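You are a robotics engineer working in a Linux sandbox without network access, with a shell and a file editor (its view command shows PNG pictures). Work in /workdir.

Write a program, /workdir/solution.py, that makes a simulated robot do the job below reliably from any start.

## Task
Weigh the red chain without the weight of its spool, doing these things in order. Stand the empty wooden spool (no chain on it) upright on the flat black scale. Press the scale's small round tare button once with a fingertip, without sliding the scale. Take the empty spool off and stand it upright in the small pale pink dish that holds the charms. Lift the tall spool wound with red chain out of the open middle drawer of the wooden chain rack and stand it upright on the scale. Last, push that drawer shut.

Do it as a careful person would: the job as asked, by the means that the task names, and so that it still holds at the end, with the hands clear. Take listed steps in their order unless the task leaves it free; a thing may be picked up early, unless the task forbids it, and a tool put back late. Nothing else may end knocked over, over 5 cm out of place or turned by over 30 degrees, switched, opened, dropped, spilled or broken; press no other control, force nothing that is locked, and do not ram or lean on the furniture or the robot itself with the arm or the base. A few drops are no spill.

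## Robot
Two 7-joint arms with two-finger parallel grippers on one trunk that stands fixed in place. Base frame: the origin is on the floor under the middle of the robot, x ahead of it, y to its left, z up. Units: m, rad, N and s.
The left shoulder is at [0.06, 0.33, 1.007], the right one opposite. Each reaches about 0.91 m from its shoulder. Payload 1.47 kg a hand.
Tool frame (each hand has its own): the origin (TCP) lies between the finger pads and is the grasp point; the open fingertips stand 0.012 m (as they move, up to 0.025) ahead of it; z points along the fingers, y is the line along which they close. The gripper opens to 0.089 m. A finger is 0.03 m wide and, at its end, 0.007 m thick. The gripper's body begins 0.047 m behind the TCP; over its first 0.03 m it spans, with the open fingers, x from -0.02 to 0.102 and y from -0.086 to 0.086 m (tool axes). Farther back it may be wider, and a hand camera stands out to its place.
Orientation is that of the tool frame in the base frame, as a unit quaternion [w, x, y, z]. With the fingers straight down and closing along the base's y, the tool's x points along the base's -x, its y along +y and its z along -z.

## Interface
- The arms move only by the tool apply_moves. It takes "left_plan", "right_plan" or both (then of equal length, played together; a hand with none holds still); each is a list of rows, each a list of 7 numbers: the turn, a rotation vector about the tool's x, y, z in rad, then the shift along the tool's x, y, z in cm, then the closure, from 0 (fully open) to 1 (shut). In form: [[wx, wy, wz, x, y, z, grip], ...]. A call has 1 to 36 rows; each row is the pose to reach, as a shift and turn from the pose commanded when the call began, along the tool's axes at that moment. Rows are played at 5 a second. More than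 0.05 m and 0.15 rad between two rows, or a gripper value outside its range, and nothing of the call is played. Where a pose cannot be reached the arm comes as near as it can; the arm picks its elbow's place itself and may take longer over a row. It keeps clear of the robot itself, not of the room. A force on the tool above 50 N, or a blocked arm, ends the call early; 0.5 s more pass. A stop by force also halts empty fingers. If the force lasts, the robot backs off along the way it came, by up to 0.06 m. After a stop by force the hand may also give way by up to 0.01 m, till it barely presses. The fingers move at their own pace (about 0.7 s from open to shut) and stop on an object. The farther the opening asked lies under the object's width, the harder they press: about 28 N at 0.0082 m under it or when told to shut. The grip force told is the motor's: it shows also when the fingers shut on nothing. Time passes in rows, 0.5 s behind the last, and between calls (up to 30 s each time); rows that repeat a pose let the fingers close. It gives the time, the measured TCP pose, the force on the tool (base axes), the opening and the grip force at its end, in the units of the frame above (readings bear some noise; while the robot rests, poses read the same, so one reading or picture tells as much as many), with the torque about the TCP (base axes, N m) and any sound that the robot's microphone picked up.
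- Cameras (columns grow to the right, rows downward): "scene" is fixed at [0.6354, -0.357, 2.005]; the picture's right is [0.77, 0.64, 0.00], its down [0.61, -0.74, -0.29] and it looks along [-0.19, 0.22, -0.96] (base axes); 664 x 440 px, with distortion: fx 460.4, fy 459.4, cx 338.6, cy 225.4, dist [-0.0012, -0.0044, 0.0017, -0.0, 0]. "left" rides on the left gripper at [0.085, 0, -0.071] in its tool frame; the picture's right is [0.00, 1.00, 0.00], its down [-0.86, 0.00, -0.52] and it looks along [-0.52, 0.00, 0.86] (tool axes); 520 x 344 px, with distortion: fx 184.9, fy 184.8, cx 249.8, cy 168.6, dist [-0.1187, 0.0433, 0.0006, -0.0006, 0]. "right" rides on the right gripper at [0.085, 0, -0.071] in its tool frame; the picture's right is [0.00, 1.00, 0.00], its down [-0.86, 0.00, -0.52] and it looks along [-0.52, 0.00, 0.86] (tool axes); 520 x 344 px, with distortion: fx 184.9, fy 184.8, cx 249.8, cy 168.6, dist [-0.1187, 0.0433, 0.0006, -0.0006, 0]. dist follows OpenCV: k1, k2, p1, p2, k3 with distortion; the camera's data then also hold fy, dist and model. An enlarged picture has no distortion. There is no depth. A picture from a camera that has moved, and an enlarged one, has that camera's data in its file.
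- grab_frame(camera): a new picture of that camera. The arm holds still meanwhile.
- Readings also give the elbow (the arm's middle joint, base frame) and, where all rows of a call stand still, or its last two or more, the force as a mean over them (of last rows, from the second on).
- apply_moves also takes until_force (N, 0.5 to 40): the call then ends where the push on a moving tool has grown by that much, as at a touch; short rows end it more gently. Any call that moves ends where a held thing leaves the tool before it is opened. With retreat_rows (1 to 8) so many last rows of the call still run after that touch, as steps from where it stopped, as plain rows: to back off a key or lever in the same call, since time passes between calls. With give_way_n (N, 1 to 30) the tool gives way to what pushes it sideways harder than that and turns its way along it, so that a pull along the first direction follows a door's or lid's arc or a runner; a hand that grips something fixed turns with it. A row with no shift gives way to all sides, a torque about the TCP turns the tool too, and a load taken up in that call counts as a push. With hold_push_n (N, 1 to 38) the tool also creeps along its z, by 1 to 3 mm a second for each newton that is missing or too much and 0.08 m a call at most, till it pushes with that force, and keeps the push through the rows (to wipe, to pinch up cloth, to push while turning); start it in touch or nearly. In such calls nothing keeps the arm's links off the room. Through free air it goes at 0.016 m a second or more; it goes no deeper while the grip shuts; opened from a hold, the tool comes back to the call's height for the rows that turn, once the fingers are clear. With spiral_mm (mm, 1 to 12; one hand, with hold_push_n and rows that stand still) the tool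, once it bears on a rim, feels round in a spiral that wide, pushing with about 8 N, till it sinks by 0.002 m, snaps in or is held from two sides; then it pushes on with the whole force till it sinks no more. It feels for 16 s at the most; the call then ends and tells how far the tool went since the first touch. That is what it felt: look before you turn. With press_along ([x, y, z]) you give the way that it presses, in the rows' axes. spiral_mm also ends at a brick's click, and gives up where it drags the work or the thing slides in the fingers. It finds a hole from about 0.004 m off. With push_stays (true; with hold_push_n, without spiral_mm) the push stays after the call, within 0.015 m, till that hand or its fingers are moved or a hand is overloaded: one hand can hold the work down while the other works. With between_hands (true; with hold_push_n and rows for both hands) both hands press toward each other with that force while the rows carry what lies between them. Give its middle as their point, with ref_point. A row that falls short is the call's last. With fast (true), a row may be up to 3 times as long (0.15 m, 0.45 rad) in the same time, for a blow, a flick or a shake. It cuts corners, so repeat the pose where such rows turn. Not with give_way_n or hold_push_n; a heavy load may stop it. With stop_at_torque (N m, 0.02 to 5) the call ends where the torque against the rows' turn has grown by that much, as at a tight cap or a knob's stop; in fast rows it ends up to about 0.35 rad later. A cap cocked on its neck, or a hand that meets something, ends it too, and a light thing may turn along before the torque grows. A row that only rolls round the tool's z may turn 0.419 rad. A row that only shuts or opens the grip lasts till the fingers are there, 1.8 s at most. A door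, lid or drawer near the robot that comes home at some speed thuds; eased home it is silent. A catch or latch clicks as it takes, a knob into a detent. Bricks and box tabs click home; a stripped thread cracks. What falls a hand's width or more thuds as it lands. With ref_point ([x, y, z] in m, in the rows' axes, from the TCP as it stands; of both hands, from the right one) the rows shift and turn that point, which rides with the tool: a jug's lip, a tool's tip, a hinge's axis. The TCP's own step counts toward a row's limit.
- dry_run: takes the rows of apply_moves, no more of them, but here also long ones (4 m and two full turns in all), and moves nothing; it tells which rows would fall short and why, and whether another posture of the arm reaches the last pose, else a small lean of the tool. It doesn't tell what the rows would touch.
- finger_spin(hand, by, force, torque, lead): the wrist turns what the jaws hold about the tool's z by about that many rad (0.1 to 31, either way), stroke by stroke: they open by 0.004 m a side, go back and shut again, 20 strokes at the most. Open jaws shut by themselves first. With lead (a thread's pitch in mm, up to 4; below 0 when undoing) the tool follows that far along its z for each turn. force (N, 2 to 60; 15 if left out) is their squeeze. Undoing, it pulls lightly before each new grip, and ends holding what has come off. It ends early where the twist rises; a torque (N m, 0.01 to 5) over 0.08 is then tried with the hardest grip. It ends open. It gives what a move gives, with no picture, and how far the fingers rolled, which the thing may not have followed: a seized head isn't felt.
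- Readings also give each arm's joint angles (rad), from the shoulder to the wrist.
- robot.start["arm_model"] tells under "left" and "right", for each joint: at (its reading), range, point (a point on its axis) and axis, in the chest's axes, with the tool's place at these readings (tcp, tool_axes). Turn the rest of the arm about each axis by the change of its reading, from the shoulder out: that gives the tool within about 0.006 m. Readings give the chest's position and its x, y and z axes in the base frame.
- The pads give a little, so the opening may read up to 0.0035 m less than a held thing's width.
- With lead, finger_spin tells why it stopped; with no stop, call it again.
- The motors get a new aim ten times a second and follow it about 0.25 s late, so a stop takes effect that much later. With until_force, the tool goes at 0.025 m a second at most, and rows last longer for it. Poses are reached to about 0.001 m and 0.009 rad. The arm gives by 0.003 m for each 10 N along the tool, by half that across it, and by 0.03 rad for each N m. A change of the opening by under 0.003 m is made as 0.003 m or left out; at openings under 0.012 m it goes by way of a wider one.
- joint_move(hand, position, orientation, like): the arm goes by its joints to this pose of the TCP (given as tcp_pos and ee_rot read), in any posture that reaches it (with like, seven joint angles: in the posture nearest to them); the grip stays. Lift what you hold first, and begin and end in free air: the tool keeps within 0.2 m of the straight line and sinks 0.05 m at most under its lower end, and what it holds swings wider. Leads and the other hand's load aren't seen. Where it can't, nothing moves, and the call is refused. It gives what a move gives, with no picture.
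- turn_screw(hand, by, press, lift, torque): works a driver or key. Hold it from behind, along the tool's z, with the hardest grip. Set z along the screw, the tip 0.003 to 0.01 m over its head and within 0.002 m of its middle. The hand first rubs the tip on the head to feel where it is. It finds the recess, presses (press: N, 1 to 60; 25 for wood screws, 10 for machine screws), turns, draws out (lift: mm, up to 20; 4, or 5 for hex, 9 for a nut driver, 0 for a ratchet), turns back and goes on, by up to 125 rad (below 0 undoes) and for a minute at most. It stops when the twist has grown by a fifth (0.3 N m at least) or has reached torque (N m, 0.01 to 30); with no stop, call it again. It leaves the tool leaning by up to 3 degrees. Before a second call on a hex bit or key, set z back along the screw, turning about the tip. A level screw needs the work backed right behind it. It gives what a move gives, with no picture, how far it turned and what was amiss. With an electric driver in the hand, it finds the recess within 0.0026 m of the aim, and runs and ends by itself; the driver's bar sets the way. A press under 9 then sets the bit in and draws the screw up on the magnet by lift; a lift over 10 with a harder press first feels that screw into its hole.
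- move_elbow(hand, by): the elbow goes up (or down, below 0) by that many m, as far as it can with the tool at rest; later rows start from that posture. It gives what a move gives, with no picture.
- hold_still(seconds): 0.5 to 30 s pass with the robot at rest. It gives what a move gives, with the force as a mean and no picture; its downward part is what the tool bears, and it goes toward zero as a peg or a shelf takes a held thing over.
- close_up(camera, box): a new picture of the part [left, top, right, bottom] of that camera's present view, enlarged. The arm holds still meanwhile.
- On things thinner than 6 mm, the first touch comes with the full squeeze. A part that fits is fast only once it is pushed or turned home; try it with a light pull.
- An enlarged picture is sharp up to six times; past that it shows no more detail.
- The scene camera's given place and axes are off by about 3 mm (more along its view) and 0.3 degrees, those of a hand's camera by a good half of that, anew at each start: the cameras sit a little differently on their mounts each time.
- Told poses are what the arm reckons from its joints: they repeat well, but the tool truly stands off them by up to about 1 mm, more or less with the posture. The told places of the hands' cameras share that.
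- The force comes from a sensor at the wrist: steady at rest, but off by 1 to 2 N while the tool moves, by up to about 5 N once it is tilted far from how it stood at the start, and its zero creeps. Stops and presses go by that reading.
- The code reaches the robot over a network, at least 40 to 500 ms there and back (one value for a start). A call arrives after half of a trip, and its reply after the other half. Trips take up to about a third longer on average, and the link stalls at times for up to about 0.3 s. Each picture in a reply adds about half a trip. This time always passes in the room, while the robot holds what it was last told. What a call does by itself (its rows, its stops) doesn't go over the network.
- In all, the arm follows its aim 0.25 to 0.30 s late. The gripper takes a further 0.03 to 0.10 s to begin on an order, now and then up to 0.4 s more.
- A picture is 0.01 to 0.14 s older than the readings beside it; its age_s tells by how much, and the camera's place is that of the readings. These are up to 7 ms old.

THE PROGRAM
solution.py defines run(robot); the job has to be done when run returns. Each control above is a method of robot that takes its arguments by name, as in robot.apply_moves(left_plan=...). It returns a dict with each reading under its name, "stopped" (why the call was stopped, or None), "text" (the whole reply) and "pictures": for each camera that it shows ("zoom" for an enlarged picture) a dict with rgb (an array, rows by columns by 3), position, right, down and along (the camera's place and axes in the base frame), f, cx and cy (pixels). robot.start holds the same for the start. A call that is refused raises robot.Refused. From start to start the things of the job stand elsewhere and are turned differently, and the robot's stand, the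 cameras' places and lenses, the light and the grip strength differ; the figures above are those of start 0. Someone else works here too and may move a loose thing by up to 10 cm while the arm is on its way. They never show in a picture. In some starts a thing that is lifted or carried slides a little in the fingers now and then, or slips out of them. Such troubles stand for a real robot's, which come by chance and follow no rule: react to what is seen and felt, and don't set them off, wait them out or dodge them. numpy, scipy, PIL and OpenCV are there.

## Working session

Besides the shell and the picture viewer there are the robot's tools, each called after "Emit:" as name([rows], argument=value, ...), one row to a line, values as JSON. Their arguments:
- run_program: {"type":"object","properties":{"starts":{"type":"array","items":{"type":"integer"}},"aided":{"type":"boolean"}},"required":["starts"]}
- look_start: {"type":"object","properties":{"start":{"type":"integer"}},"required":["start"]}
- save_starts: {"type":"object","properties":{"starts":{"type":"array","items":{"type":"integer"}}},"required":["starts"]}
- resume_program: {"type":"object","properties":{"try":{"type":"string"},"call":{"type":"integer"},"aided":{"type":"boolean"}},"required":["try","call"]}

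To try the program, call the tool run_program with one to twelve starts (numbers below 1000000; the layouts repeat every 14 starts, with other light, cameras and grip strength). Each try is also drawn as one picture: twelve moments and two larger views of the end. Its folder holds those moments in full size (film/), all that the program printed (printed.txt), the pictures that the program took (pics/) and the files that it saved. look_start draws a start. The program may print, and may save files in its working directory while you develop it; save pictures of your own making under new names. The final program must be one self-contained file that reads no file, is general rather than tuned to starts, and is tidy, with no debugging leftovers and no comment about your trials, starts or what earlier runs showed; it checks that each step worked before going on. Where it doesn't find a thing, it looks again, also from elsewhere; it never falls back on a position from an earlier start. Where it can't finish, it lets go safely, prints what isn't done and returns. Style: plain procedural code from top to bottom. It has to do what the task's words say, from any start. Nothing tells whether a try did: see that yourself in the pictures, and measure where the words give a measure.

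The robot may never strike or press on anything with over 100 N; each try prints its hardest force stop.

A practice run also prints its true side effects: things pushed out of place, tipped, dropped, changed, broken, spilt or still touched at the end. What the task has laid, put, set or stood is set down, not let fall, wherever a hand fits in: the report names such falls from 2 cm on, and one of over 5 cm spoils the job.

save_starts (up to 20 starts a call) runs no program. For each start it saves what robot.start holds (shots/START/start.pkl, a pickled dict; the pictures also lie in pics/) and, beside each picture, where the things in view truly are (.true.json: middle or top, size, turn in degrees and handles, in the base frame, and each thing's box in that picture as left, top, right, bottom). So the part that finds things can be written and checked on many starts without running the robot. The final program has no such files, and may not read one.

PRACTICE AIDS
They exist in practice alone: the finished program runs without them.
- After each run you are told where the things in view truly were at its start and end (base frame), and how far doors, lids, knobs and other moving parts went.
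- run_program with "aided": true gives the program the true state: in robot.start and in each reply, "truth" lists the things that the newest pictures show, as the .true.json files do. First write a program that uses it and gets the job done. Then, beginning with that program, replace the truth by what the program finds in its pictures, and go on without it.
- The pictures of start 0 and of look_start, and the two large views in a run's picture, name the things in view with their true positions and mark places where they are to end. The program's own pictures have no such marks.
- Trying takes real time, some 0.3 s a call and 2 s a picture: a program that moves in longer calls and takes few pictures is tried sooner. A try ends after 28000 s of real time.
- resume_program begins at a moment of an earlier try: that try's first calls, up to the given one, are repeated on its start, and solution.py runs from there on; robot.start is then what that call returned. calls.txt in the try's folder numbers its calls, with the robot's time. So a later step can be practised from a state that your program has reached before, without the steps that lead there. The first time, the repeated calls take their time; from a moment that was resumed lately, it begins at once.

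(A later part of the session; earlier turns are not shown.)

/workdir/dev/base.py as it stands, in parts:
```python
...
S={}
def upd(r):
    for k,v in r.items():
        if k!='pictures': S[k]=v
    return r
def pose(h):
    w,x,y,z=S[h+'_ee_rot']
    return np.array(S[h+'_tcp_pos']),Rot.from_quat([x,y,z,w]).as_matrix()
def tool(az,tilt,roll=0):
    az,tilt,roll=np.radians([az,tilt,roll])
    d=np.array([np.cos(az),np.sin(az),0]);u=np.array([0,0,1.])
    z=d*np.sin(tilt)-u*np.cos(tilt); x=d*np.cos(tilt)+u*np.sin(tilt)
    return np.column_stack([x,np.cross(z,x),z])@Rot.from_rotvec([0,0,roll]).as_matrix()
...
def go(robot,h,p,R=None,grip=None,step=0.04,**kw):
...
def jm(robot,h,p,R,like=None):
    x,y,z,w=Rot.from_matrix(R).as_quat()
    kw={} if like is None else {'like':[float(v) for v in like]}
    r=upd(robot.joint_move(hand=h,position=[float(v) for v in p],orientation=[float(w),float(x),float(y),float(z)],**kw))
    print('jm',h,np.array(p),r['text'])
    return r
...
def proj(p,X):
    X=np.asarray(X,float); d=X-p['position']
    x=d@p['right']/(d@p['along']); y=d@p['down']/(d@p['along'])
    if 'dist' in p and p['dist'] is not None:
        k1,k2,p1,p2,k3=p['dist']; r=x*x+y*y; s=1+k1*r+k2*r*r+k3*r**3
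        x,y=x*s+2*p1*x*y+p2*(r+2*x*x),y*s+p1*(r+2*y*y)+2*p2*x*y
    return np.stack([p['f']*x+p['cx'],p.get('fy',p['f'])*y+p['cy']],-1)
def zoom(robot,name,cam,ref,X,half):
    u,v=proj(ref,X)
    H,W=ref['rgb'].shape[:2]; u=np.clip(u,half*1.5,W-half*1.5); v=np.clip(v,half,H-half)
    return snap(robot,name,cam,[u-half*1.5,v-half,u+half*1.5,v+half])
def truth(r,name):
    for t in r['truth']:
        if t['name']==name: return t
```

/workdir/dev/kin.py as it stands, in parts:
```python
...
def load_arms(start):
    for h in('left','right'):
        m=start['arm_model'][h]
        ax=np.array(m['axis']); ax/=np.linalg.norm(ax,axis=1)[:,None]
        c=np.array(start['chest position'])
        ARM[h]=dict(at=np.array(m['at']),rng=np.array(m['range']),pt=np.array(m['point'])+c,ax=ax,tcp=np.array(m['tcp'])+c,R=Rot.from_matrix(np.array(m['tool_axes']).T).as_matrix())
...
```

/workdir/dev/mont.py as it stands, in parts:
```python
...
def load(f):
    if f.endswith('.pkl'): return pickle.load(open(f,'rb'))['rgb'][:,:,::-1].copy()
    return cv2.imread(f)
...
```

View /workdir/tmp/b.png

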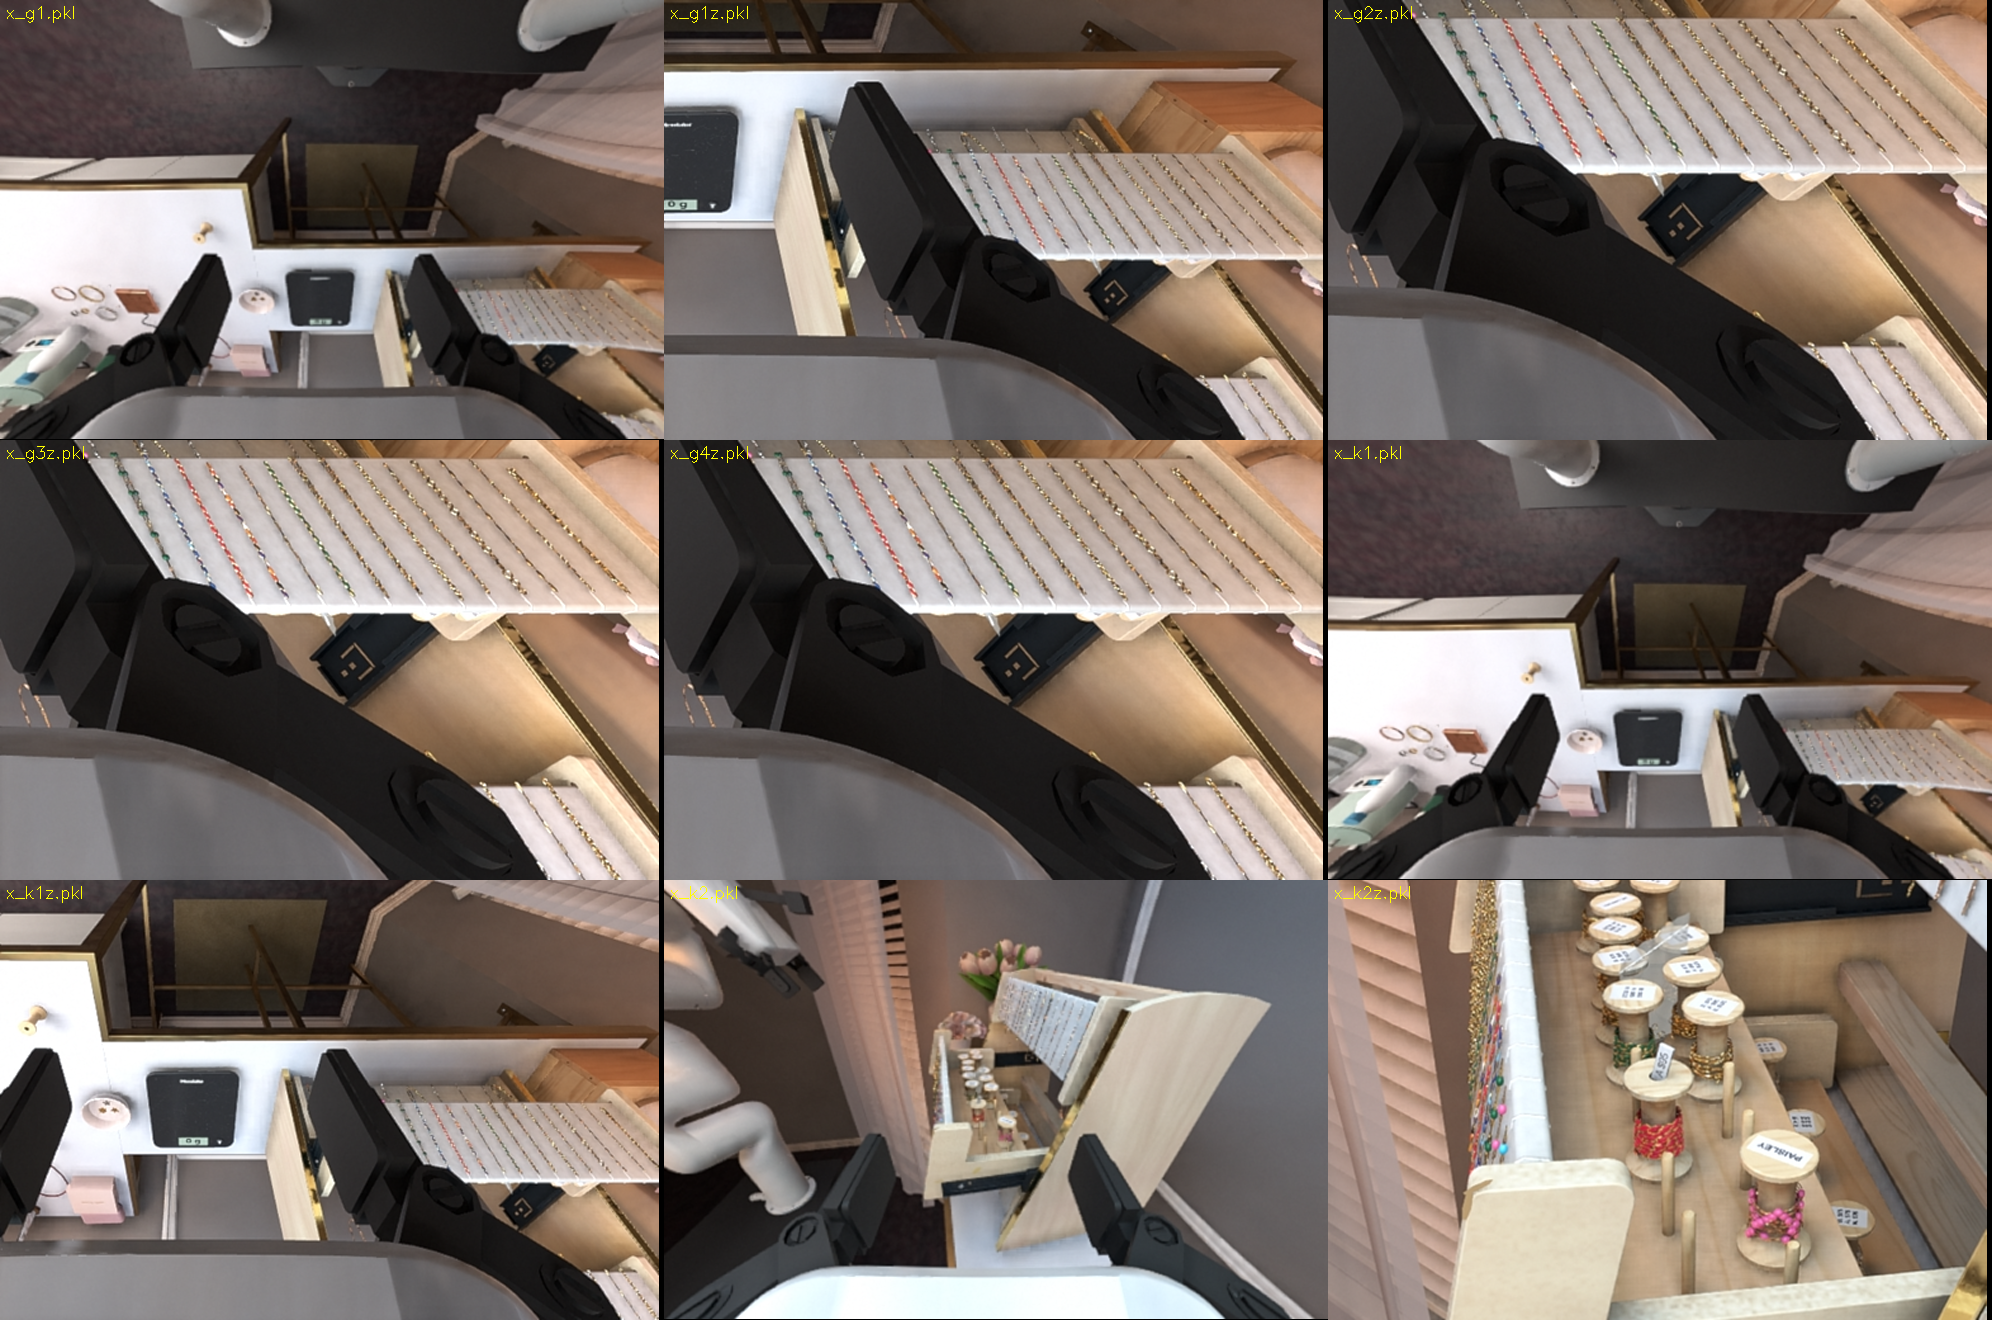

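View /workdir/tmp/a.png

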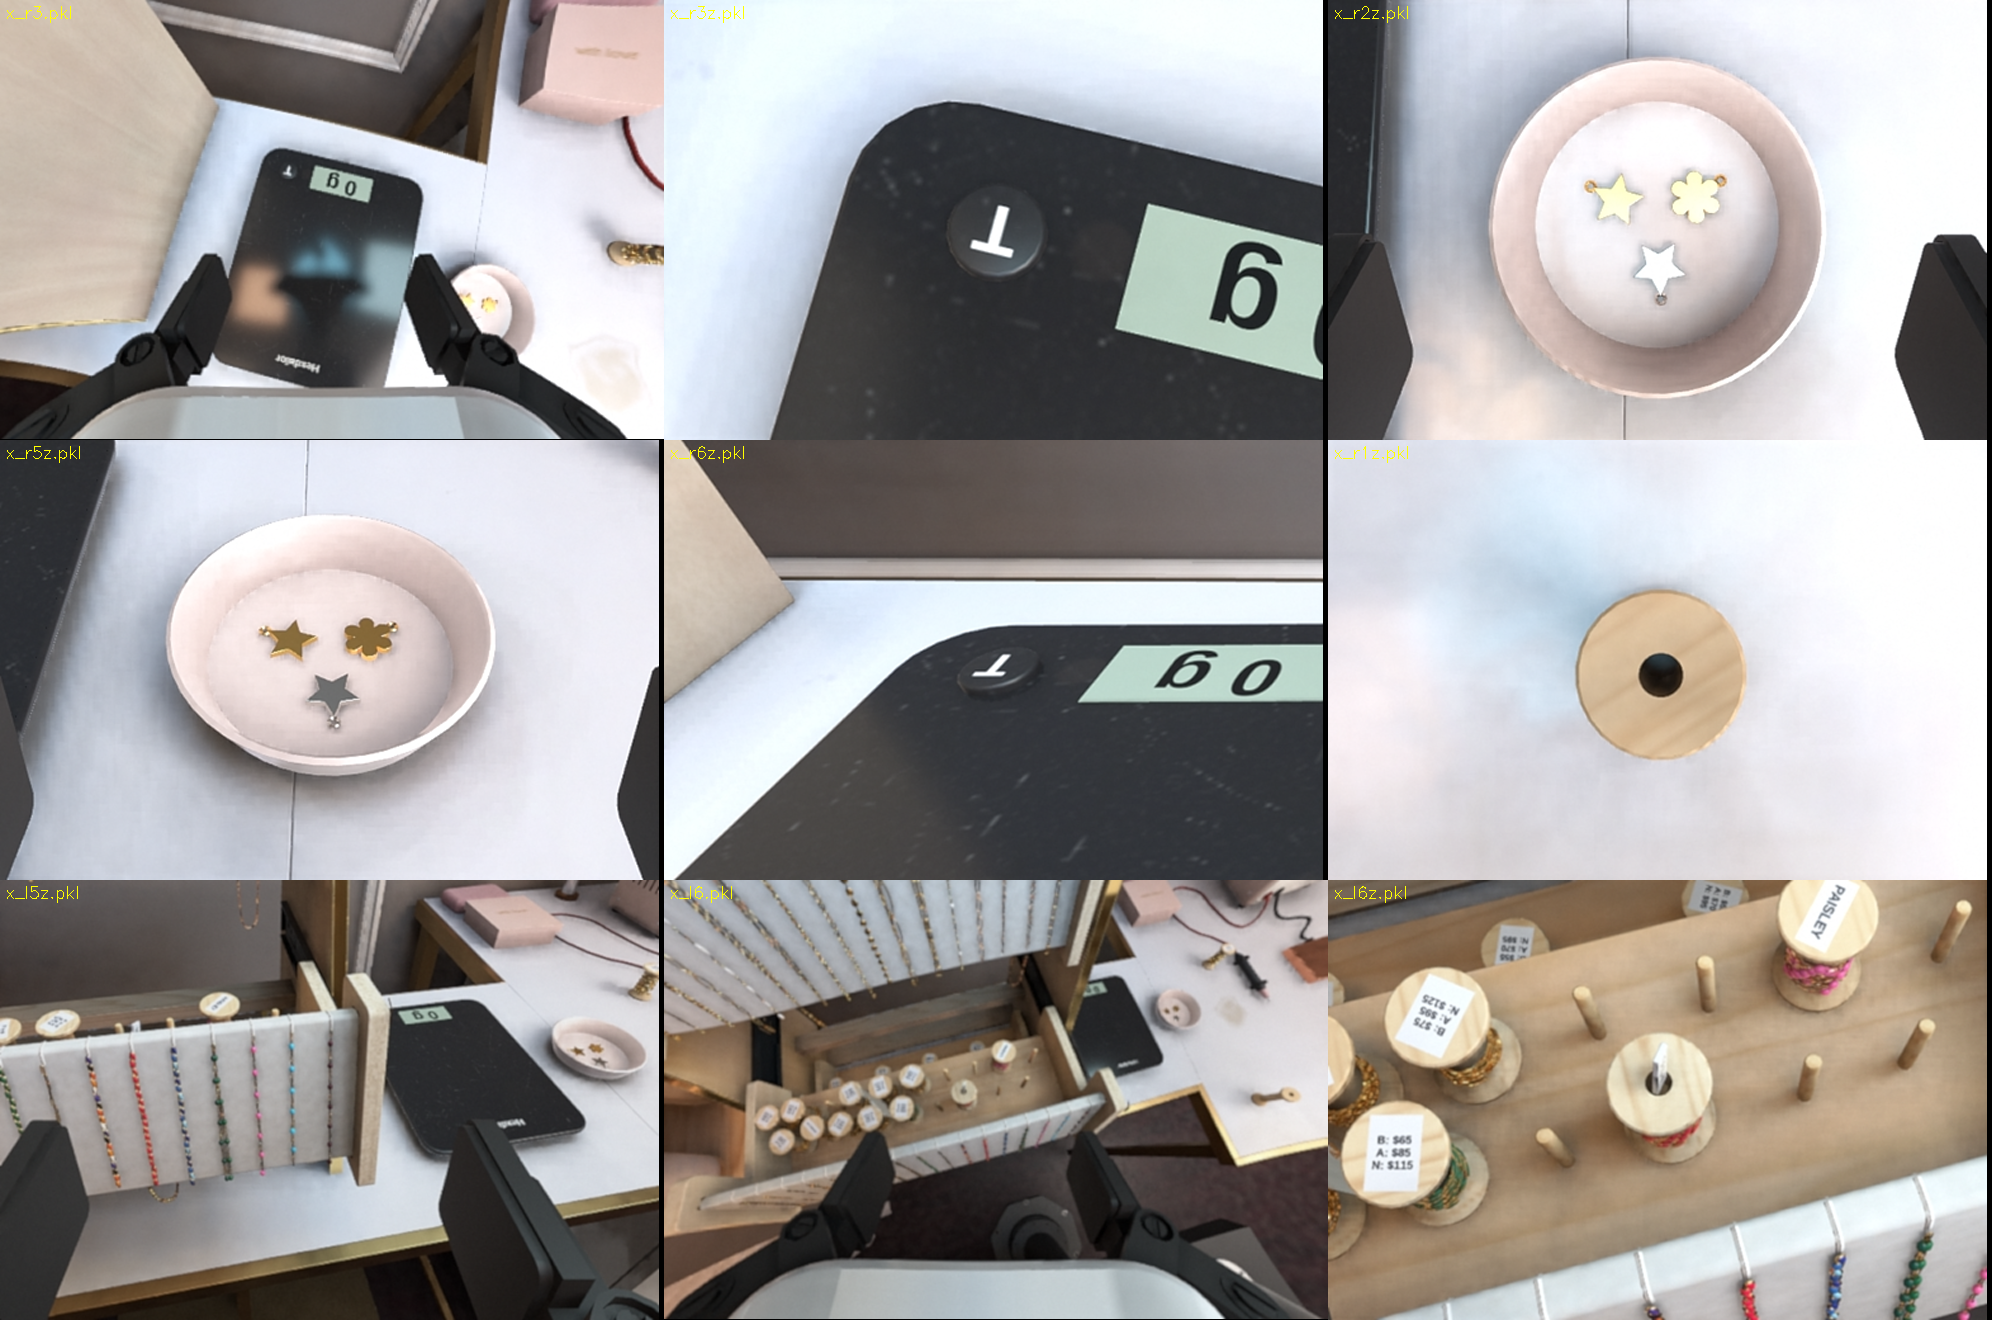

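```bash
cd /workdir; cat > dev/geo.py <<'E'
exec(open('/workdir/dev/base.py').read())
def L(run,name): return pickle.load(open(f'/workdir/runs/{run}/x_{name}.pkl','rb'))
def ray(p,uv):
    K=np.array([[p['f'],0,p['cx']],[0,p.get('fy',p['f']),p['cy']],[0,0,1]])
    xy=cv2.undistortPointsIter(np.array(uv,float).reshape(-1,1,2),K,np.array(p.get('dist',[0]*5),float),None,None,(3,100,1e-9))[0,0]
    d=p['along']+xy[0]*p['right']+xy[1]*p['down']; return d/np.linalg.norm(d)
def tri(obs):
    A=np.zeros((3,3));b=np.zeros(3)
    for p,uv in obs:
        d=ray(p,uv);M=np.eye(3)-np.outer(d,d);A+=M;b+=M@p['position']
    X=np.linalg.solve(A,b)
    return X,[round(float(np.linalg.norm(proj(p,X)-uv)),1) for p,uv in obs]
def ortho(p,O,a,b,na,nb,res=0.0005,grid=0.02,lab=(0,1)):
    O,a,b=map(lambda v:np.array(v,float),(O,a,b))
    i,j=np.meshgrid(np.arange(int(na/res)),np.arange(int(nb/res)))
    X=O+i[...,None]*res*a+j[...,None]*res*b
    uv=proj(p,X).astype(np.float32)
    im=cv2.remap(p['rgb'][:,:,::-1].copy(),uv[...,0],uv[...,1],cv2.INTER_CUBIC)
    ov=im.copy()
    if grid:
        for k in np.arange(0,na,grid):
            cv2.line(ov,(int(round(k/res)),0),(int(round(k/res)),im.shape[0]),(0,255,0),1); cv2.putText(im,'%d'%round(1000*(O+a*k)[lab[0]]),(int(k/res)+1,12),0,0.38,(0,255,255),1)
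        for k in np.arange(0,nb,grid):
            cv2.line(ov,(0,int(round(k/res))),(im.shape[1],int(round(k/res))),(0,255,0),1); cv2.putText(im,'%d'%round(1000*(O+b*k)[lab[1]]),(1,int(k/res)-2),0,0.38,(0,255,255),1)
    return cv2.addWeighted(im,0.75,ov,0.25,0)
def big(p,k=2,step=20):
    im=cv2.resize(p['rgb'][:,:,::-1].copy(),None,fx=k,fy=k,interpolation=cv2.INTER_CUBIC); ov=im.copy()
    for u in range(0,p['rgb'].shape[1],step):
        x=int((u+.5)*k);cv2.line(ov,(x,0),(x,im.shape[0]),(0,255,0),1); cv2.putText(im,str(u),(x+1,10),0,0.35,(0,255,255),1)
    for v in range(0,p['rgb'].shape[0],step):
        y=int((v+.5)*k);cv2.line(ov,(0,y),(im.shape[1],y),(0,255,0),1); cv2.putText(im,str(v),(0,y-1),0,0.35,(0,255,255),1)
    return cv2.addWeighted(im,0.8,ov,0.2,0)
E
cat > tmp/t.py <<'E'
exec(open('dev/geo.py').read())
k2=L('003_start0','k2'); sr=L('002_start0','s_rack'); l1z=L('002_start0','l1z'); l6=L('003_start0','l6')
a=ortho(k2,[0.48,0.020,1.36],[1,0,0],[0,0,-1],0.44,0.44,lab=(0,2))
b=ortho(k2,[0.48,-0.002,1.36],[1,0,0],[0,0,-1],0.44,0.44,lab=(0,2))
cv2.imwrite('tmp/a.png',np.hstack([a,b]))
cv2.imwrite('tmp/b.png',big(sr,2.5))
E
python3 tmp/t.py
```

```text
(no output)
```

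View /workdir/tmp/a.png

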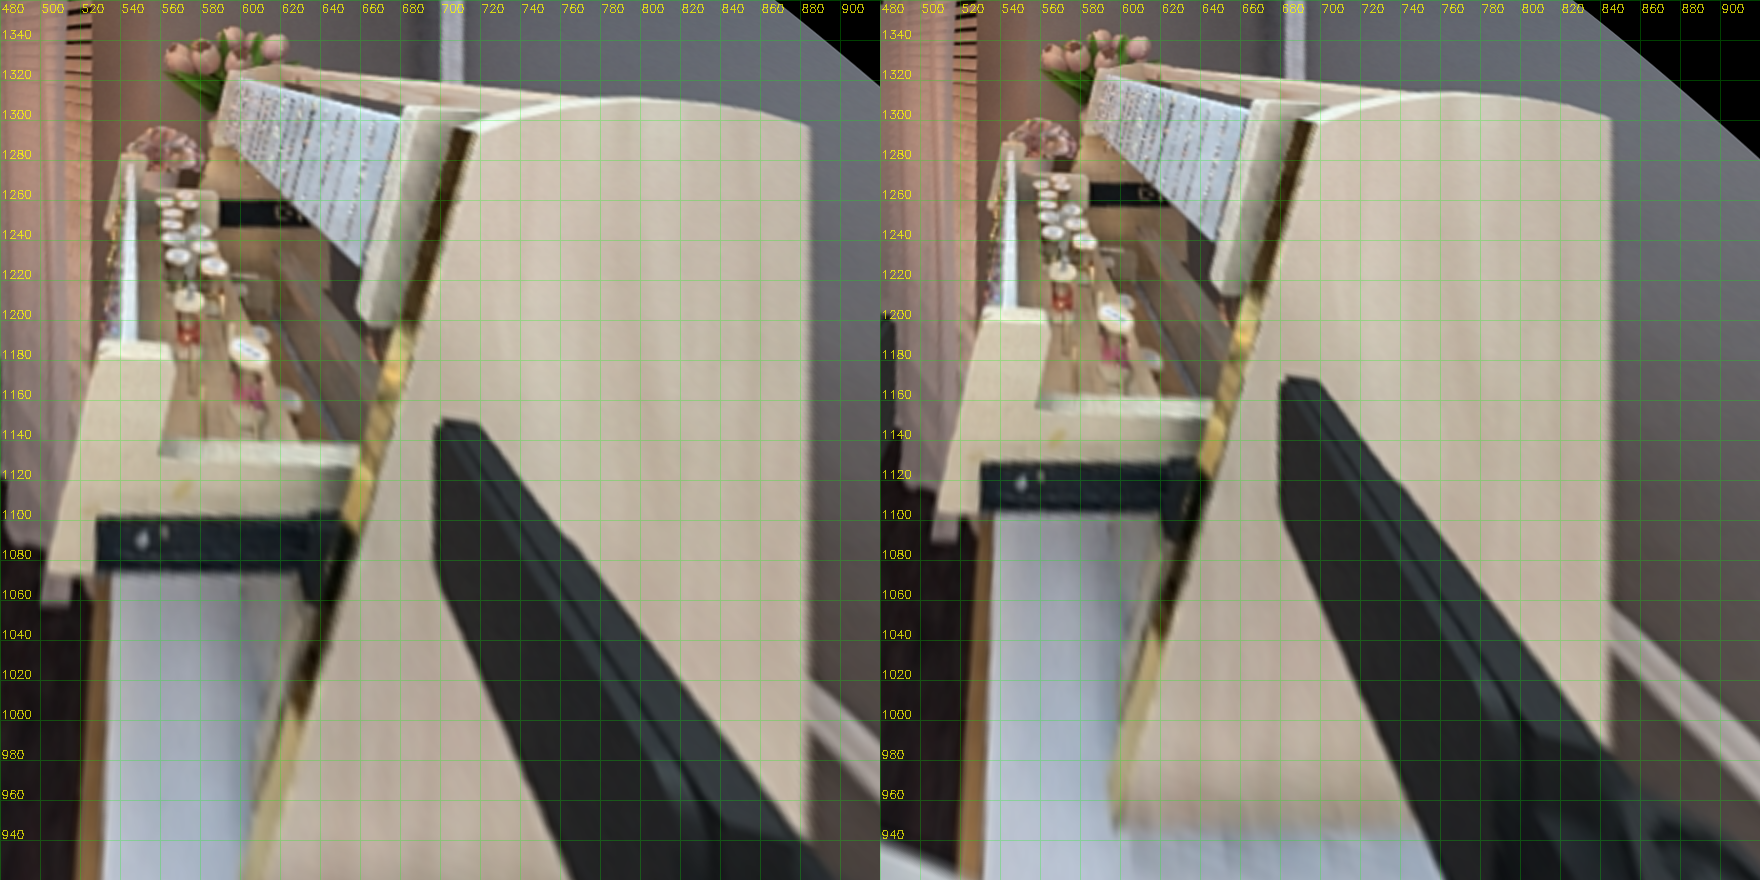

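```bash
cd /workdir; cat > dev/e3.py <<'E'
def run(robot):
    upd(robot.start); load_arms(robot.start)
    sc=robot.start['pictures']['scene']
    T=robot.start
    pickle.dump(robot.start,open('x_start.pkl','wb'))
    def half(X,m): return max(37,m*sc['f']/((np.array(X)-sc['position'])@sc['along']))
    for n,name,key,m in[('spool','empty spool','centre',0.04),('dish','charm dish','top',0.06),('scale','bench scale','centre',0.15),('red','red enamel chain spool','centre',0.06),('rack','red enamel chain spool','centre',0.2)]:
        X=truth(T,name)[key]; zoom(robot,n,'scene',sc,X,half(X,m))
    if abs(sc['f']-460.4)<0.1:
        go(robot,'left',[0.25,0.3,1.3])
        go(robot,'right',[0.45,-0.2,1.25],tool(60,60,-60))
        go(robot,'right',[0.50,-0.25,1.25],tool(30,90,0))
        for g in(0,0.45,0.7,1):
            go(robot,'right',[0.50,-0.25,1.25],tool(30,90,0),grip=g); upd(robot.hold_still(seconds=1))
            zoom(robot,'ga%d'%(g*100),'scene',sc,[0.44,-0.285,1.25],70)
        zoom(robot,'gb','scene',sc,[0.3,-0.35,1.25],200)
        go(robot,'right',[0.50,-0.25,1.25],tool(30,90,90))
        zoom(robot,'gc','scene',sc,[0.42,-0.3,1.25],100)
        zoom(robot,'gd','scene',sc,[0.3,-0.35,1.25],200)
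E
cat dev/base.py dev/kin.py dev/e3.py | sed "s/^    print('snap'.*$//" > solution.py
```

```text
(no output)
```

Emit:
run_program(starts=[0,1,2,3,4,5,6], aided=true)

```text
start 0: the program ran to its end; ended at 23 s after 24 calls; force stops 0; side effects: none; picture: runs/004_start0/film.png
truly, at the start (base frame, m): empty spool middle [0.477, -0.414, 0.962], turned -57.0 degrees; bench scale pan top [0.685, -0.162, 0.958], turned 91.0 degrees; bench scale tare button middle [0.788, -0.106, 0.959], slid to -0.0 (shut 0.0, open 0.002); charm dish top [0.701, -0.33, 0.944], turned 63.0 degrees; red enamel chain spool middle [0.596, 0.152, 1.109], turned -90.0 degrees; middle chain drawer middle [0.571, 0.209, 1.106], slid to 0.125 (shut 0.0, open 0.125); bench scale middle [0.703, -0.162, 0.949], turned 91.0 degrees; green bead chain middle [0.529, 0.105, 1.123]; blue enamel chain middle [0.529, 0.125, 1.124]; red enamel chain middle [0.53, 0.145, 1.125]; rainbow enamel chain middle [0.53, 0.165, 1.127]; green enamel chain middle [0.53, 0.204, 1.126]; gold figaro chain middle [0.53, 0.223, 1.125]; gold rolo chain middle [0.529, 0.243, 1.124]; gold wheat chain middle [0.53, 0.265, 1.127]; gold ring chain middle [0.53, 0.303, 1.125]
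truly, at the end (base frame, m): empty spool middle [0.477, -0.414, 0.962], turned -57.0 degrees; bench scale pan top [0.685, -0.162, 0.958], turned 91.0 degrees; bench scale tare button middle [0.788, -0.106, 0.959], slid to -0.0 (shut 0.0, open 0.002); charm dish top [0.701, -0.33, 0.944], turned 63.0 degrees; red enamel chain spool middle [0.596, 0.152, 1.109], turned -90.0 degrees; middle chain drawer middle [0.571, 0.209, 1.106], slid to 0.125 (shut 0.0, open 0.125); bench scale middle [0.703, -0.162, 0.949], turned 91.0 degrees; gold ring chain middle [0.53, 0.303, 1.125]; gold wheat chain middle [0.53, 0.265, 1.127]; gold rolo chain middle [0.529, 0.243, 1.124]; double gold curb chain middle [0.53, 0.364, 1.128]; gold figaro chain middle [0.53, 0.223, 1.125]; green enamel chain middle [0.53, 0.204, 1.126]; rainbow enamel chain middle [0.53, 0.165, 1.127]; red enamel chain middle [0.53, 0.145, 1.125]; silver star charm middle [0.687, -0.331, 0.945], turned -177.0 degrees
truly, parts that move: bench scale tare button slides from 0 (shut) to 2 (open) mm: -0 at the start, -0 to -0 on the way, -0 at the end; middle chain drawer slides from 0 (shut) to 125 (open) mm: 125 at the start, 125 to 125 on the way, 125 at the end
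go left [0.25 0.3  1.3 ] err [-0.0009  0.0005 -0.0008] 0.002 None q [0.497, -0.588, -0.134, 1.513, -0.091, 2.21, -2.812] F [-0.2, -0.2, 0.0] w 0.0887 []
go right [ 0.45 -0.2   1.25] err [-0.0002 -0.0001  0.0007] 0.002 None q [0.696, -0.754, -0.475, 2.225, 0.51, 0.89, -2.063] F [-0.3, -0.4, 2.8] w 0.0887 []
go right [ 0.5  -0.25  1.25] err [ 0.0001  0.0001 -0.0012] 0.005 None q [1.433, -1.162, -0.628, 2.529, 1.154, -0.574, -1.756] F [0.0, -0.4, 3.6] w 0.0887 []
go right [ 0.5  -0.25  1.25] err [0.0002 0.0002 0.0006] 0.005 None q [1.421, -1.157, -0.625, 2.52, 1.169, -0.55, -1.77] F [0.5, -0.1, 3.4] w 0.0887 []
go right [ 0.5  -0.25  1.25] err [-0.0003  0.0004 -0.0003] 0.003 None q [1.428, -1.157, -0.625, 2.527, 1.155, -0.569, -1.752] F [0.5, -0.2, 3.3] w 0.0488 []
go right [ 0.5  -0.25  1.25] err [ 0.0004 -0.0006  0.    ] 0.005 None q [1.426, -1.157, -0.627, 2.525, 1.157, -0.565, -1.756] F [0.4, -0.5, 3.4] w 0.0268 []
go right [ 0.5  -0.25  1.25] err [-0.0002 -0.0001  0.0002] 0.006 None q [1.405, -1.145, -0.618, 2.513, 1.196, -0.538, -1.78] F [0.3, -0.1, 3.8] w 0.0 []
go right [ 0.5  -0.25  1.25] err [ 0.0003  0.0001 -0.0004] 0.006 None q [1.815, -1.405, -0.616, 2.452, 1.21, -0.944, -0.489] F [0.3, -0.4, 3.3] w 0.0 []

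start 1: the program ran to its end; ended at 1 s after 5 calls; force stops 0; side effects: none; picture: runs/004_start1/film.png
truly, at the start (base frame, m): empty spool middle [0.486, -0.643, 0.962], turned -53.0 degrees; bench scale pan top [0.774, -0.361, 0.958], turned -29.0 degrees; bench scale tare button middle [0.772, -0.479, 0.959], slid to -0.0 (shut 0.0, open 0.002); charm dish top [0.61, -0.653, 0.944], turned -94.0 degrees; red enamel chain spool middle [0.646, 0.052, 1.109], turned -90.0 degrees; middle chain drawer middle [0.621, 0.109, 1.106], slid to 0.125 (shut 0.0, open 0.125); bench scale middle [0.765, -0.377, 0.949], turned -29.0 degrees; green bead chain middle [0.579, 0.005, 1.123]; blue enamel chain middle [0.579, 0.025, 1.124]; red enamel chain middle [0.58, 0.045, 1.125]; rainbow enamel chain middle [0.58, 0.065, 1.127]; green enamel chain middle [0.58, 0.104, 1.126]; gold figaro chain middle [0.58, 0.123, 1.125]; gold rolo chain middle [0.579, 0.143, 1.124]; gold wheat chain middle [0.58, 0.165, 1.127]; gold ring chain middle [0.58, 0.203, 1.125]
truly, at the end (base frame, m): empty spool middle [0.486, -0.643, 0.962], turned -53.0 degrees; bench scale pan top [0.774, -0.361, 0.958], turned -29.0 degrees; bench scale tare button middle [0.772, -0.479, 0.959], slid to -0.0 (shut 0.0, open 0.002); charm dish top [0.61, -0.653, 0.944], turned -94.0 degrees; red enamel chain spool middle [0.646, 0.052, 1.109], turned -90.0 degrees; middle chain drawer middle [0.621, 0.109, 1.106], slid to 0.125 (shut 0.0, open 0.125); bench scale middle [0.765, -0.377, 0.949], turned -29.0 degrees; green bead chain middle [0.579, 0.005, 1.123]; blue enamel chain middle [0.579, 0.025, 1.124]; pink bead chain middle [0.579, -0.014, 1.124]; red enamel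 chain middle [0.58, 0.045, 1.125]; turquoise bead chain middle [0.58, -0.033, 1.125]; rainbow enamel chain middle [0.58, 0.065, 1.127]; garnet bead chain middle [0.579, -0.054, 1.124]; gold paperclip chain middle [0.58, 0.085, 1.127]; green enamel chain middle [0.58, 0.104, 1.126]
truly, parts that move: bench scale tare button slides from 0 (shut) to 2 (open) mm: -0 at the start, -0 to -0 on the way, -0 at the end; middle chain drawer slides from 0 (shut) to 125 (open) mm: 125 at the start, 125 to 125 on the way, 125 at the end

start 2: the program ran to its end; ended at 2 s after 5 calls; force stops 0; side effects: none; picture: runs/004_start2/film.png
truly, at the start (base frame, m): empty spool middle [0.59, -0.421, 0.962], turned -18.0 degrees; bench scale pan top [0.715, -0.158, 0.958], turned 10.0 degrees; bench scale tare button middle [0.787, -0.251, 0.959], slid to -0.0 (shut 0.0, open 0.002); charm dish top [0.732, -0.433, 0.944], turned -27.0 degrees; red enamel chain spool middle [0.696, 0.102, 1.109], turned -90.0 degrees; middle chain drawer middle [0.671, 0.159, 1.106], slid to 0.125 (shut 0.0, open 0.125); bench scale middle [0.718, -0.176, 0.949], turned 10.0 degrees; green bead chain middle [0.629, 0.055, 1.123]; blue enamel chain middle [0.629, 0.075, 1.124]; red enamel chain middle [0.63, 0.095, 1.125]; rainbow enamel chain middle [0.63, 0.115, 1.127]; green enamel chain middle [0.63, 0.154, 1.126]; gold figaro chain middle [0.63, 0.173, 1.125]; gold rolo chain middle [0.629, 0.193, 1.124]; gold wheat chain middle [0.63, 0.215, 1.127]; gold ring chain middle [0.63, 0.253, 1.125]
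truly, at the end (base frame, m): empty spool middle [0.59, -0.421, 0.962], turned -18.0 degrees; bench scale pan top [0.715, -0.158, 0.958], turned 10.0 degrees; bench scale tare button middle [0.787, -0.251, 0.959], slid to -0.0 (shut 0.0, open 0.002); charm dish top [0.732, -0.433, 0.944], turned -27.0 degrees; red enamel chain spool middle [0.696, 0.102, 1.109], turned -90.0 degrees; middle chain drawer middle [0.671, 0.159, 1.106], slid to 0.125 (shut 0.0, open 0.125); bench scale middle [0.718, -0.176, 0.949], turned 10.0 degrees; green bead chain middle [0.629, 0.055, 1.123]; blue enamel chain middle [0.629, 0.075, 1.124]; red enamel chain middle [0.63, 0.095, 1.125]; rainbow enamel chain middle [0.63, 0.115, 1.127]; green enamel chain middle [0.63, 0.154, 1.126]; gold figaro chain middle [0.63, 0.173, 1.125]; gold rolo chain middle [0.629, 0.193, 1.124]; gold wheat chain middle [0.63, 0.215, 1.127]; right looped gold chain middle [0.632, 0.094, 1.064]
truly, parts that move: bench scale tare button slides from 0 (shut) to 2 (open) mm: -0 at the start, -0 to -0 on the way, -0 at the end; middle chain drawer slides from 0 (shut) to 125 (open) mm: 125 at the start, 125 to 125 on the way, 125 at the end

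start 3: the program ran to its end; ended at 2 s after 5 calls; force stops 0; side effects: none; picture: runs/004_start3/film.png
truly, at the start (base frame, m): empty spool middle [0.497, -0.336, 0.962], turned -172.0 degrees; bench scale pan top [0.594, 0.042, 0.958], turned 81.0 degrees; bench scale tare button middle [0.706, 0.079, 0.959], slid to -0.0 (shut 0.0, open 0.002); charm dish top [0.857, -0.156, 0.944], turned 33.0 degrees; red enamel chain spool middle [0.596, 0.352, 1.109], turned -90.0 degrees; middle chain drawer middle [0.571, 0.409, 1.106], slid to 0.125 (shut 0.0, open 0.125); bench scale middle [0.612, 0.039, 0.949], turned 81.0 degrees; garnet bead chain middle [0.529, 0.246, 1.124]; green bead chain middle [0.529, 0.305, 1.123]; blue enamel chain middle [0.529, 0.325, 1.124]; red enamel chain middle [0.53, 0.345, 1.125]; rainbow enamel chain middle [0.53, 0.365, 1.127]; green enamel chain middle [0.53, 0.404, 1.126]; gold figaro chain middle [0.53, 0.423, 1.125]; gold rolo chain middle [0.53, 0.443, 1.124]; pink bead chain spool middle [0.63, 0.297, 1.102], turned -90.0 degrees
truly, at the end (base frame, m): empty spool middle [0.497, -0.336, 0.962], turned -172.0 degrees; bench scale pan top [0.594, 0.042, 0.958], turned 81.0 degrees; bench scale tare button middle [0.706, 0.079, 0.959], slid to -0.0 (shut 0.0, open 0.002); charm dish top [0.857, -0.156, 0.944], turned 33.0 degrees; red enamel chain spool middle [0.596, 0.352, 1.109], turned -90.0 degrees; middle chain drawer middle [0.571, 0.409, 1.106], slid to 0.125 (shut 0.0, open 0.125); bench scale middle [0.612, 0.039, 0.949], turned 81.0 degrees; garnet bead chain middle [0.529, 0.246, 1.124]; pink bead chain middle [0.53, 0.286, 1.124]; green bead chain middle [0.529, 0.305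, 1.123]; blue enamel chain middle [0.529, 0.325, 1.124]; red enamel chain middle [0.53, 0.345, 1.125]; rainbow enamel chain middle [0.53, 0.365, 1.127]; right looped gold chain middle [0.532, 0.344, 1.064]; green enamel chain middle [0.53, 0.404, 1.126]; gold figaro chain middle [0.53, 0.423, 1.125]
truly, parts that move: bench scale tare button slides from 0 (shut) to 2 (open) mm: -0 at the start, -0 to -0 on the way, -0 at the end; middle chain drawer slides from 0 (shut) to 125 (open) mm: 125 at the start, 125 to 125 on the way, 125 at the end

start 4: the program ran to its end; ended at 3 s after 5 calls; force stops 0; side effects: none; picture: runs/004_start4/film.png
truly, at the start (base frame, m): empty spool middle [0.712, -0.081, 0.962], turned -15.0 degrees; bench scale pan top [0.6, 0.328, 0.958], turned -132.0 degrees; bench scale tare button middle [0.486, 0.356, 0.959], slid to -0.0 (shut 0.0, open 0.002); charm dish top [0.637, 0.053, 0.944], turned 133.0 degrees; red enamel chain spool middle [0.385, 0.529, 1.109], turned -45.0 degrees; middle chain drawer middle [0.326, 0.552, 1.106], slid to 0.125 (shut 0.0, open 0.125); bench scale middle [0.587, 0.34, 0.949], turned -132.0 degrees; red enamel chain middle [0.343, 0.477, 1.125]; blue enamel chain middle [0.356, 0.463, 1.124]; green bead chain middle [0.37, 0.449, 1.123]; rainbow enamel chain middle [0.329, 0.491, 1.127]; pink bead chain middle [0.384, 0.435, 1.124]; gold paperclip chain middle [0.314, 0.506, 1.127]; turquoise bead chain middle [0.398, 0.422, 1.125]; green enamel chain middle [0.301, 0.519, 1.126]; garnet bead chain middle [0.412, 0.407, 1.124]
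truly, at the end (base frame, m): empty spool middle [0.712, -0.081, 0.962], turned -15.0 degrees; bench scale pan top [0.6, 0.328, 0.958], turned -132.0 degrees; bench scale tare button middle [0.486, 0.356, 0.959], slid to -0.0 (shut 0.0, open 0.002); charm dish top [0.637, 0.053, 0.944], turned 133.0 degrees; red enamel chain spool middle [0.385, 0.529, 1.109], turned -45.0 degrees; middle chain drawer middle [0.326, 0.552, 1.106], slid to 0.125 (shut 0.0, open 0.125); bench scale middle [0.587, 0.34, 0.949], turned -132.0 degrees; red enamel chain middle [0.343, 0.477, 1.125]; blue enamel chain middle [0.356, 0.463, 1.124]; green bead chain middle [0.37, 0.449, 1.123]; rainbow enamel chain middle [0.329, 0.491, 1.127]; pink bead chain middle [0.384, 0.435, 1.124]; gold paperclip chain middle [0.314, 0.506, 1.127]; turquoise bead chain middle [0.398, 0.422, 1.125]; green enamel chain middle [0.301, 0.519, 1.126]; garnet bead chain middle [0.412, 0.407, 1.124]
truly, parts that move: bench scale tare button slides from 0 (shut) to 2 (open) mm: -0 at the start, -0 to -0 on the way, -0 at the end; middle chain drawer slides from 0 (shut) to 125 (open) mm: 125 at the start, 125 to 125 on the way, 125 at the end

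start 5: the program ran to its end; ended at 1 s after 5 calls; force stops 0; side effects: none; picture: runs/004_start5/film.png
truly, at the start (base frame, m): empty spool middle [0.499, -0.332, 0.962], turned 133.0 degrees; bench scale pan top [0.765, -0.054, 0.958], turned -36.0 degrees; bench scale tare button middle [0.747, -0.17, 0.959], slid to -0.0 (shut 0.0, open 0.002); charm dish top [0.804, -0.286, 0.944], turned -26.0 degrees; red enamel chain spool middle [0.596, 0.252, 1.109], turned -90.0 degrees; middle chain drawer middle [0.571, 0.309, 1.106], slid to 0.125 (shut 0.0, open 0.125); bench scale middle [0.754, -0.068, 0.949], turned -36.0 degrees; green bead chain middle [0.529, 0.205, 1.123]; blue enamel chain middle [0.529, 0.225, 1.124]; red enamel chain middle [0.53, 0.245, 1.125]; rainbow enamel chain middle [0.53, 0.265, 1.127]; green enamel chain middle [0.53, 0.304, 1.126]; gold figaro chain middle [0.53, 0.323, 1.125]; gold rolo chain middle [0.53, 0.343, 1.124]; gold wheat chain middle [0.53, 0.365, 1.127]; pink bead chain spool middle [0.63, 0.197, 1.102], turned -90.0 degrees
truly, at the end (base frame, m): empty spool middle [0.499, -0.332, 0.962], turned 133.0 degrees; bench scale pan top [0.765, -0.054, 0.958], turned -36.0 degrees; bench scale tare button middle [0.747, -0.17, 0.959], slid to -0.0 (shut 0.0, open 0.002); charm dish top [0.804, -0.286, 0.944], turned -26.0 degrees; red enamel chain spool middle [0.596, 0.252, 1.109], turned -90.0 degrees; middle chain drawer middle [0.571, 0.309, 1.106], slid to 0.125 (shut 0.0, open 0.125); bench scale middle [0.754, -0.068, 0.949], turned -36.0 degrees; green bead chain middle [0.529, 0.205, 1.123]; blue enamel chain middle [0.529, 0.225, 1.124]; red enamel chain middle [0.53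, 0.245, 1.125]; rainbow enamel chain middle [0.53, 0.265, 1.127]; green enamel chain middle [0.53, 0.304, 1.126]; right looped gold chain middle [0.532, 0.244, 1.064]; gold figaro chain middle [0.53, 0.323, 1.125]; gold rolo chain middle [0.53, 0.343, 1.124]; gold wheat chain middle [0.53, 0.365, 1.127]
truly, parts that move: bench scale tare button slides from 0 (shut) to 2 (open) mm: -0 at the start, -0 to -0 on the way, -0 at the end; middle chain drawer slides from 0 (shut) to 125 (open) mm: 125 at the start, 125 to 125 on the way, 125 at the end

start 6: the program ran to its end; ended at 3 s after 5 calls; force stops 0; side effects: none; picture: runs/004_start6/film.png
truly, at the start (base frame, m): empty spool middle [0.488, -0.265, 0.962], turned -140.0 degrees; bench scale pan top [0.782, 0.121, 0.958], turned -61.0 degrees; bench scale tare button middle [0.718, 0.022, 0.959], slid to -0.0 (shut 0.0, open 0.002); charm dish top [0.834, -0.125, 0.944], turned 99.0 degrees; red enamel chain spool middle [0.646, 0.402, 1.109], turned -90.0 degrees; middle chain drawer middle [0.621, 0.459, 1.106], slid to 0.125 (shut 0.0, open 0.125); bench scale middle [0.766, 0.112, 0.949], turned -61.0 degrees; green bead chain middle [0.579, 0.355, 1.123]; blue enamel chain middle [0.579, 0.375, 1.124]; red enamel chain middle [0.58, 0.395, 1.125]; rainbow enamel chain middle [0.58, 0.415, 1.127]; green enamel chain middle [0.58, 0.454, 1.126]
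truly, at the end (base frame, m): empty spool middle [0.488, -0.265, 0.962], turned -140.0 degrees; bench scale pan top [0.782, 0.121, 0.958], turned -61.0 degrees; bench scale tare button middle [0.718, 0.022, 0.959], slid to -0.0 (shut 0.0, open 0.002); charm dish top [0.834, -0.125, 0.944], turned 99.0 degrees; red enamel chain spool middle [0.646, 0.402, 1.109], turned -90.0 degrees; middle chain drawer middle [0.621, 0.459, 1.106], slid to 0.125 (shut 0.0, open 0.125); bench scale middle [0.766, 0.112, 0.949], turned -61.0 degrees; garnet bead chain middle [0.579, 0.296, 1.124]; turquoise bead chain middle [0.58, 0.317, 1.125]; pink bead chain middle [0.58, 0.336, 1.124]; green bead chain middle [0.579, 0.355, 1.123]; blue enamel chain middle [0.579, 0.375, 1.124]; red enamel chain middle [0.58, 0.395, 1.125]; rainbow enamel chain middle [0.58, 0.415, 1.127]; gold paperclip chain middle [0.58, 0.435, 1.127]; green enamel chain middle [0.58, 0.454, 1.126]
truly, parts that move: bench scale tare button slides from 0 (shut) to 2 (open) mm: -0 at the start, -0 to -0 on the way, -0 at the end; middle chain drawer slides from 0 (shut) to 125 (open) mm: 125 at the start, 125 to 125 on the way, 125 at the end
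```

```bash
cd /workdir; cat > tmp/t.py <<'E'
exec(open('dev/geo.py').read())
def tl(name,axes,x0,y0,na,nb,res):
    p=L('004_start0',name); S.update(p['state']); P,R=pose('right')
    a,b=R[:,axes[0]],R[:,axes[1]]
    O=P+a*x0+b*y0
    im=ortho(p,O,a,b,na,nb,res,grid=0)
    ov=im.copy(); g=0.02
    for k in np.arange(0,na,g):
        cv2.line(ov,(int(round(k/res)),0),(int(round(k/res)),im.shape[0]),(0,255,0),1); cv2.putText(im,'%d'%round(1000*(x0+k)),(int(k/res)+1,12),0,0.33,(0,255,255),1)
    for k in np.arange(0,nb,g):
        cv2.line(ov,(0,int(round(k/res))),(im.shape[1],int(round(k/res))),(0,255,0),1); cv2.putText(im,'%d'%round(1000*(y0+k)),(1,int(k/res)-2),0,0.33,(0,255,255),1)
    im=(255*(im/255.)**0.6).astype(np.uint8)
    return cv2.addWeighted(im,0.75,ov,0.25,0)
r1=np.hstack([tl(n,(2,1),-0.12,-0.1,0.16,0.2,0.0004) for n in('ga0','ga45','ga70','ga100')])
r2=np.hstack([tl('gc',(2,0),-0.28,-0.08,0.32,0.2,0.0004),tl('gb',(2,1),-0.28,-0.1,0.32,0.2,0.0004)])
cv2.imwrite('tmp/a.png',np.vstack([r1,r2]))
E
python3 tmp/t.py
```

```text
(no output)
```

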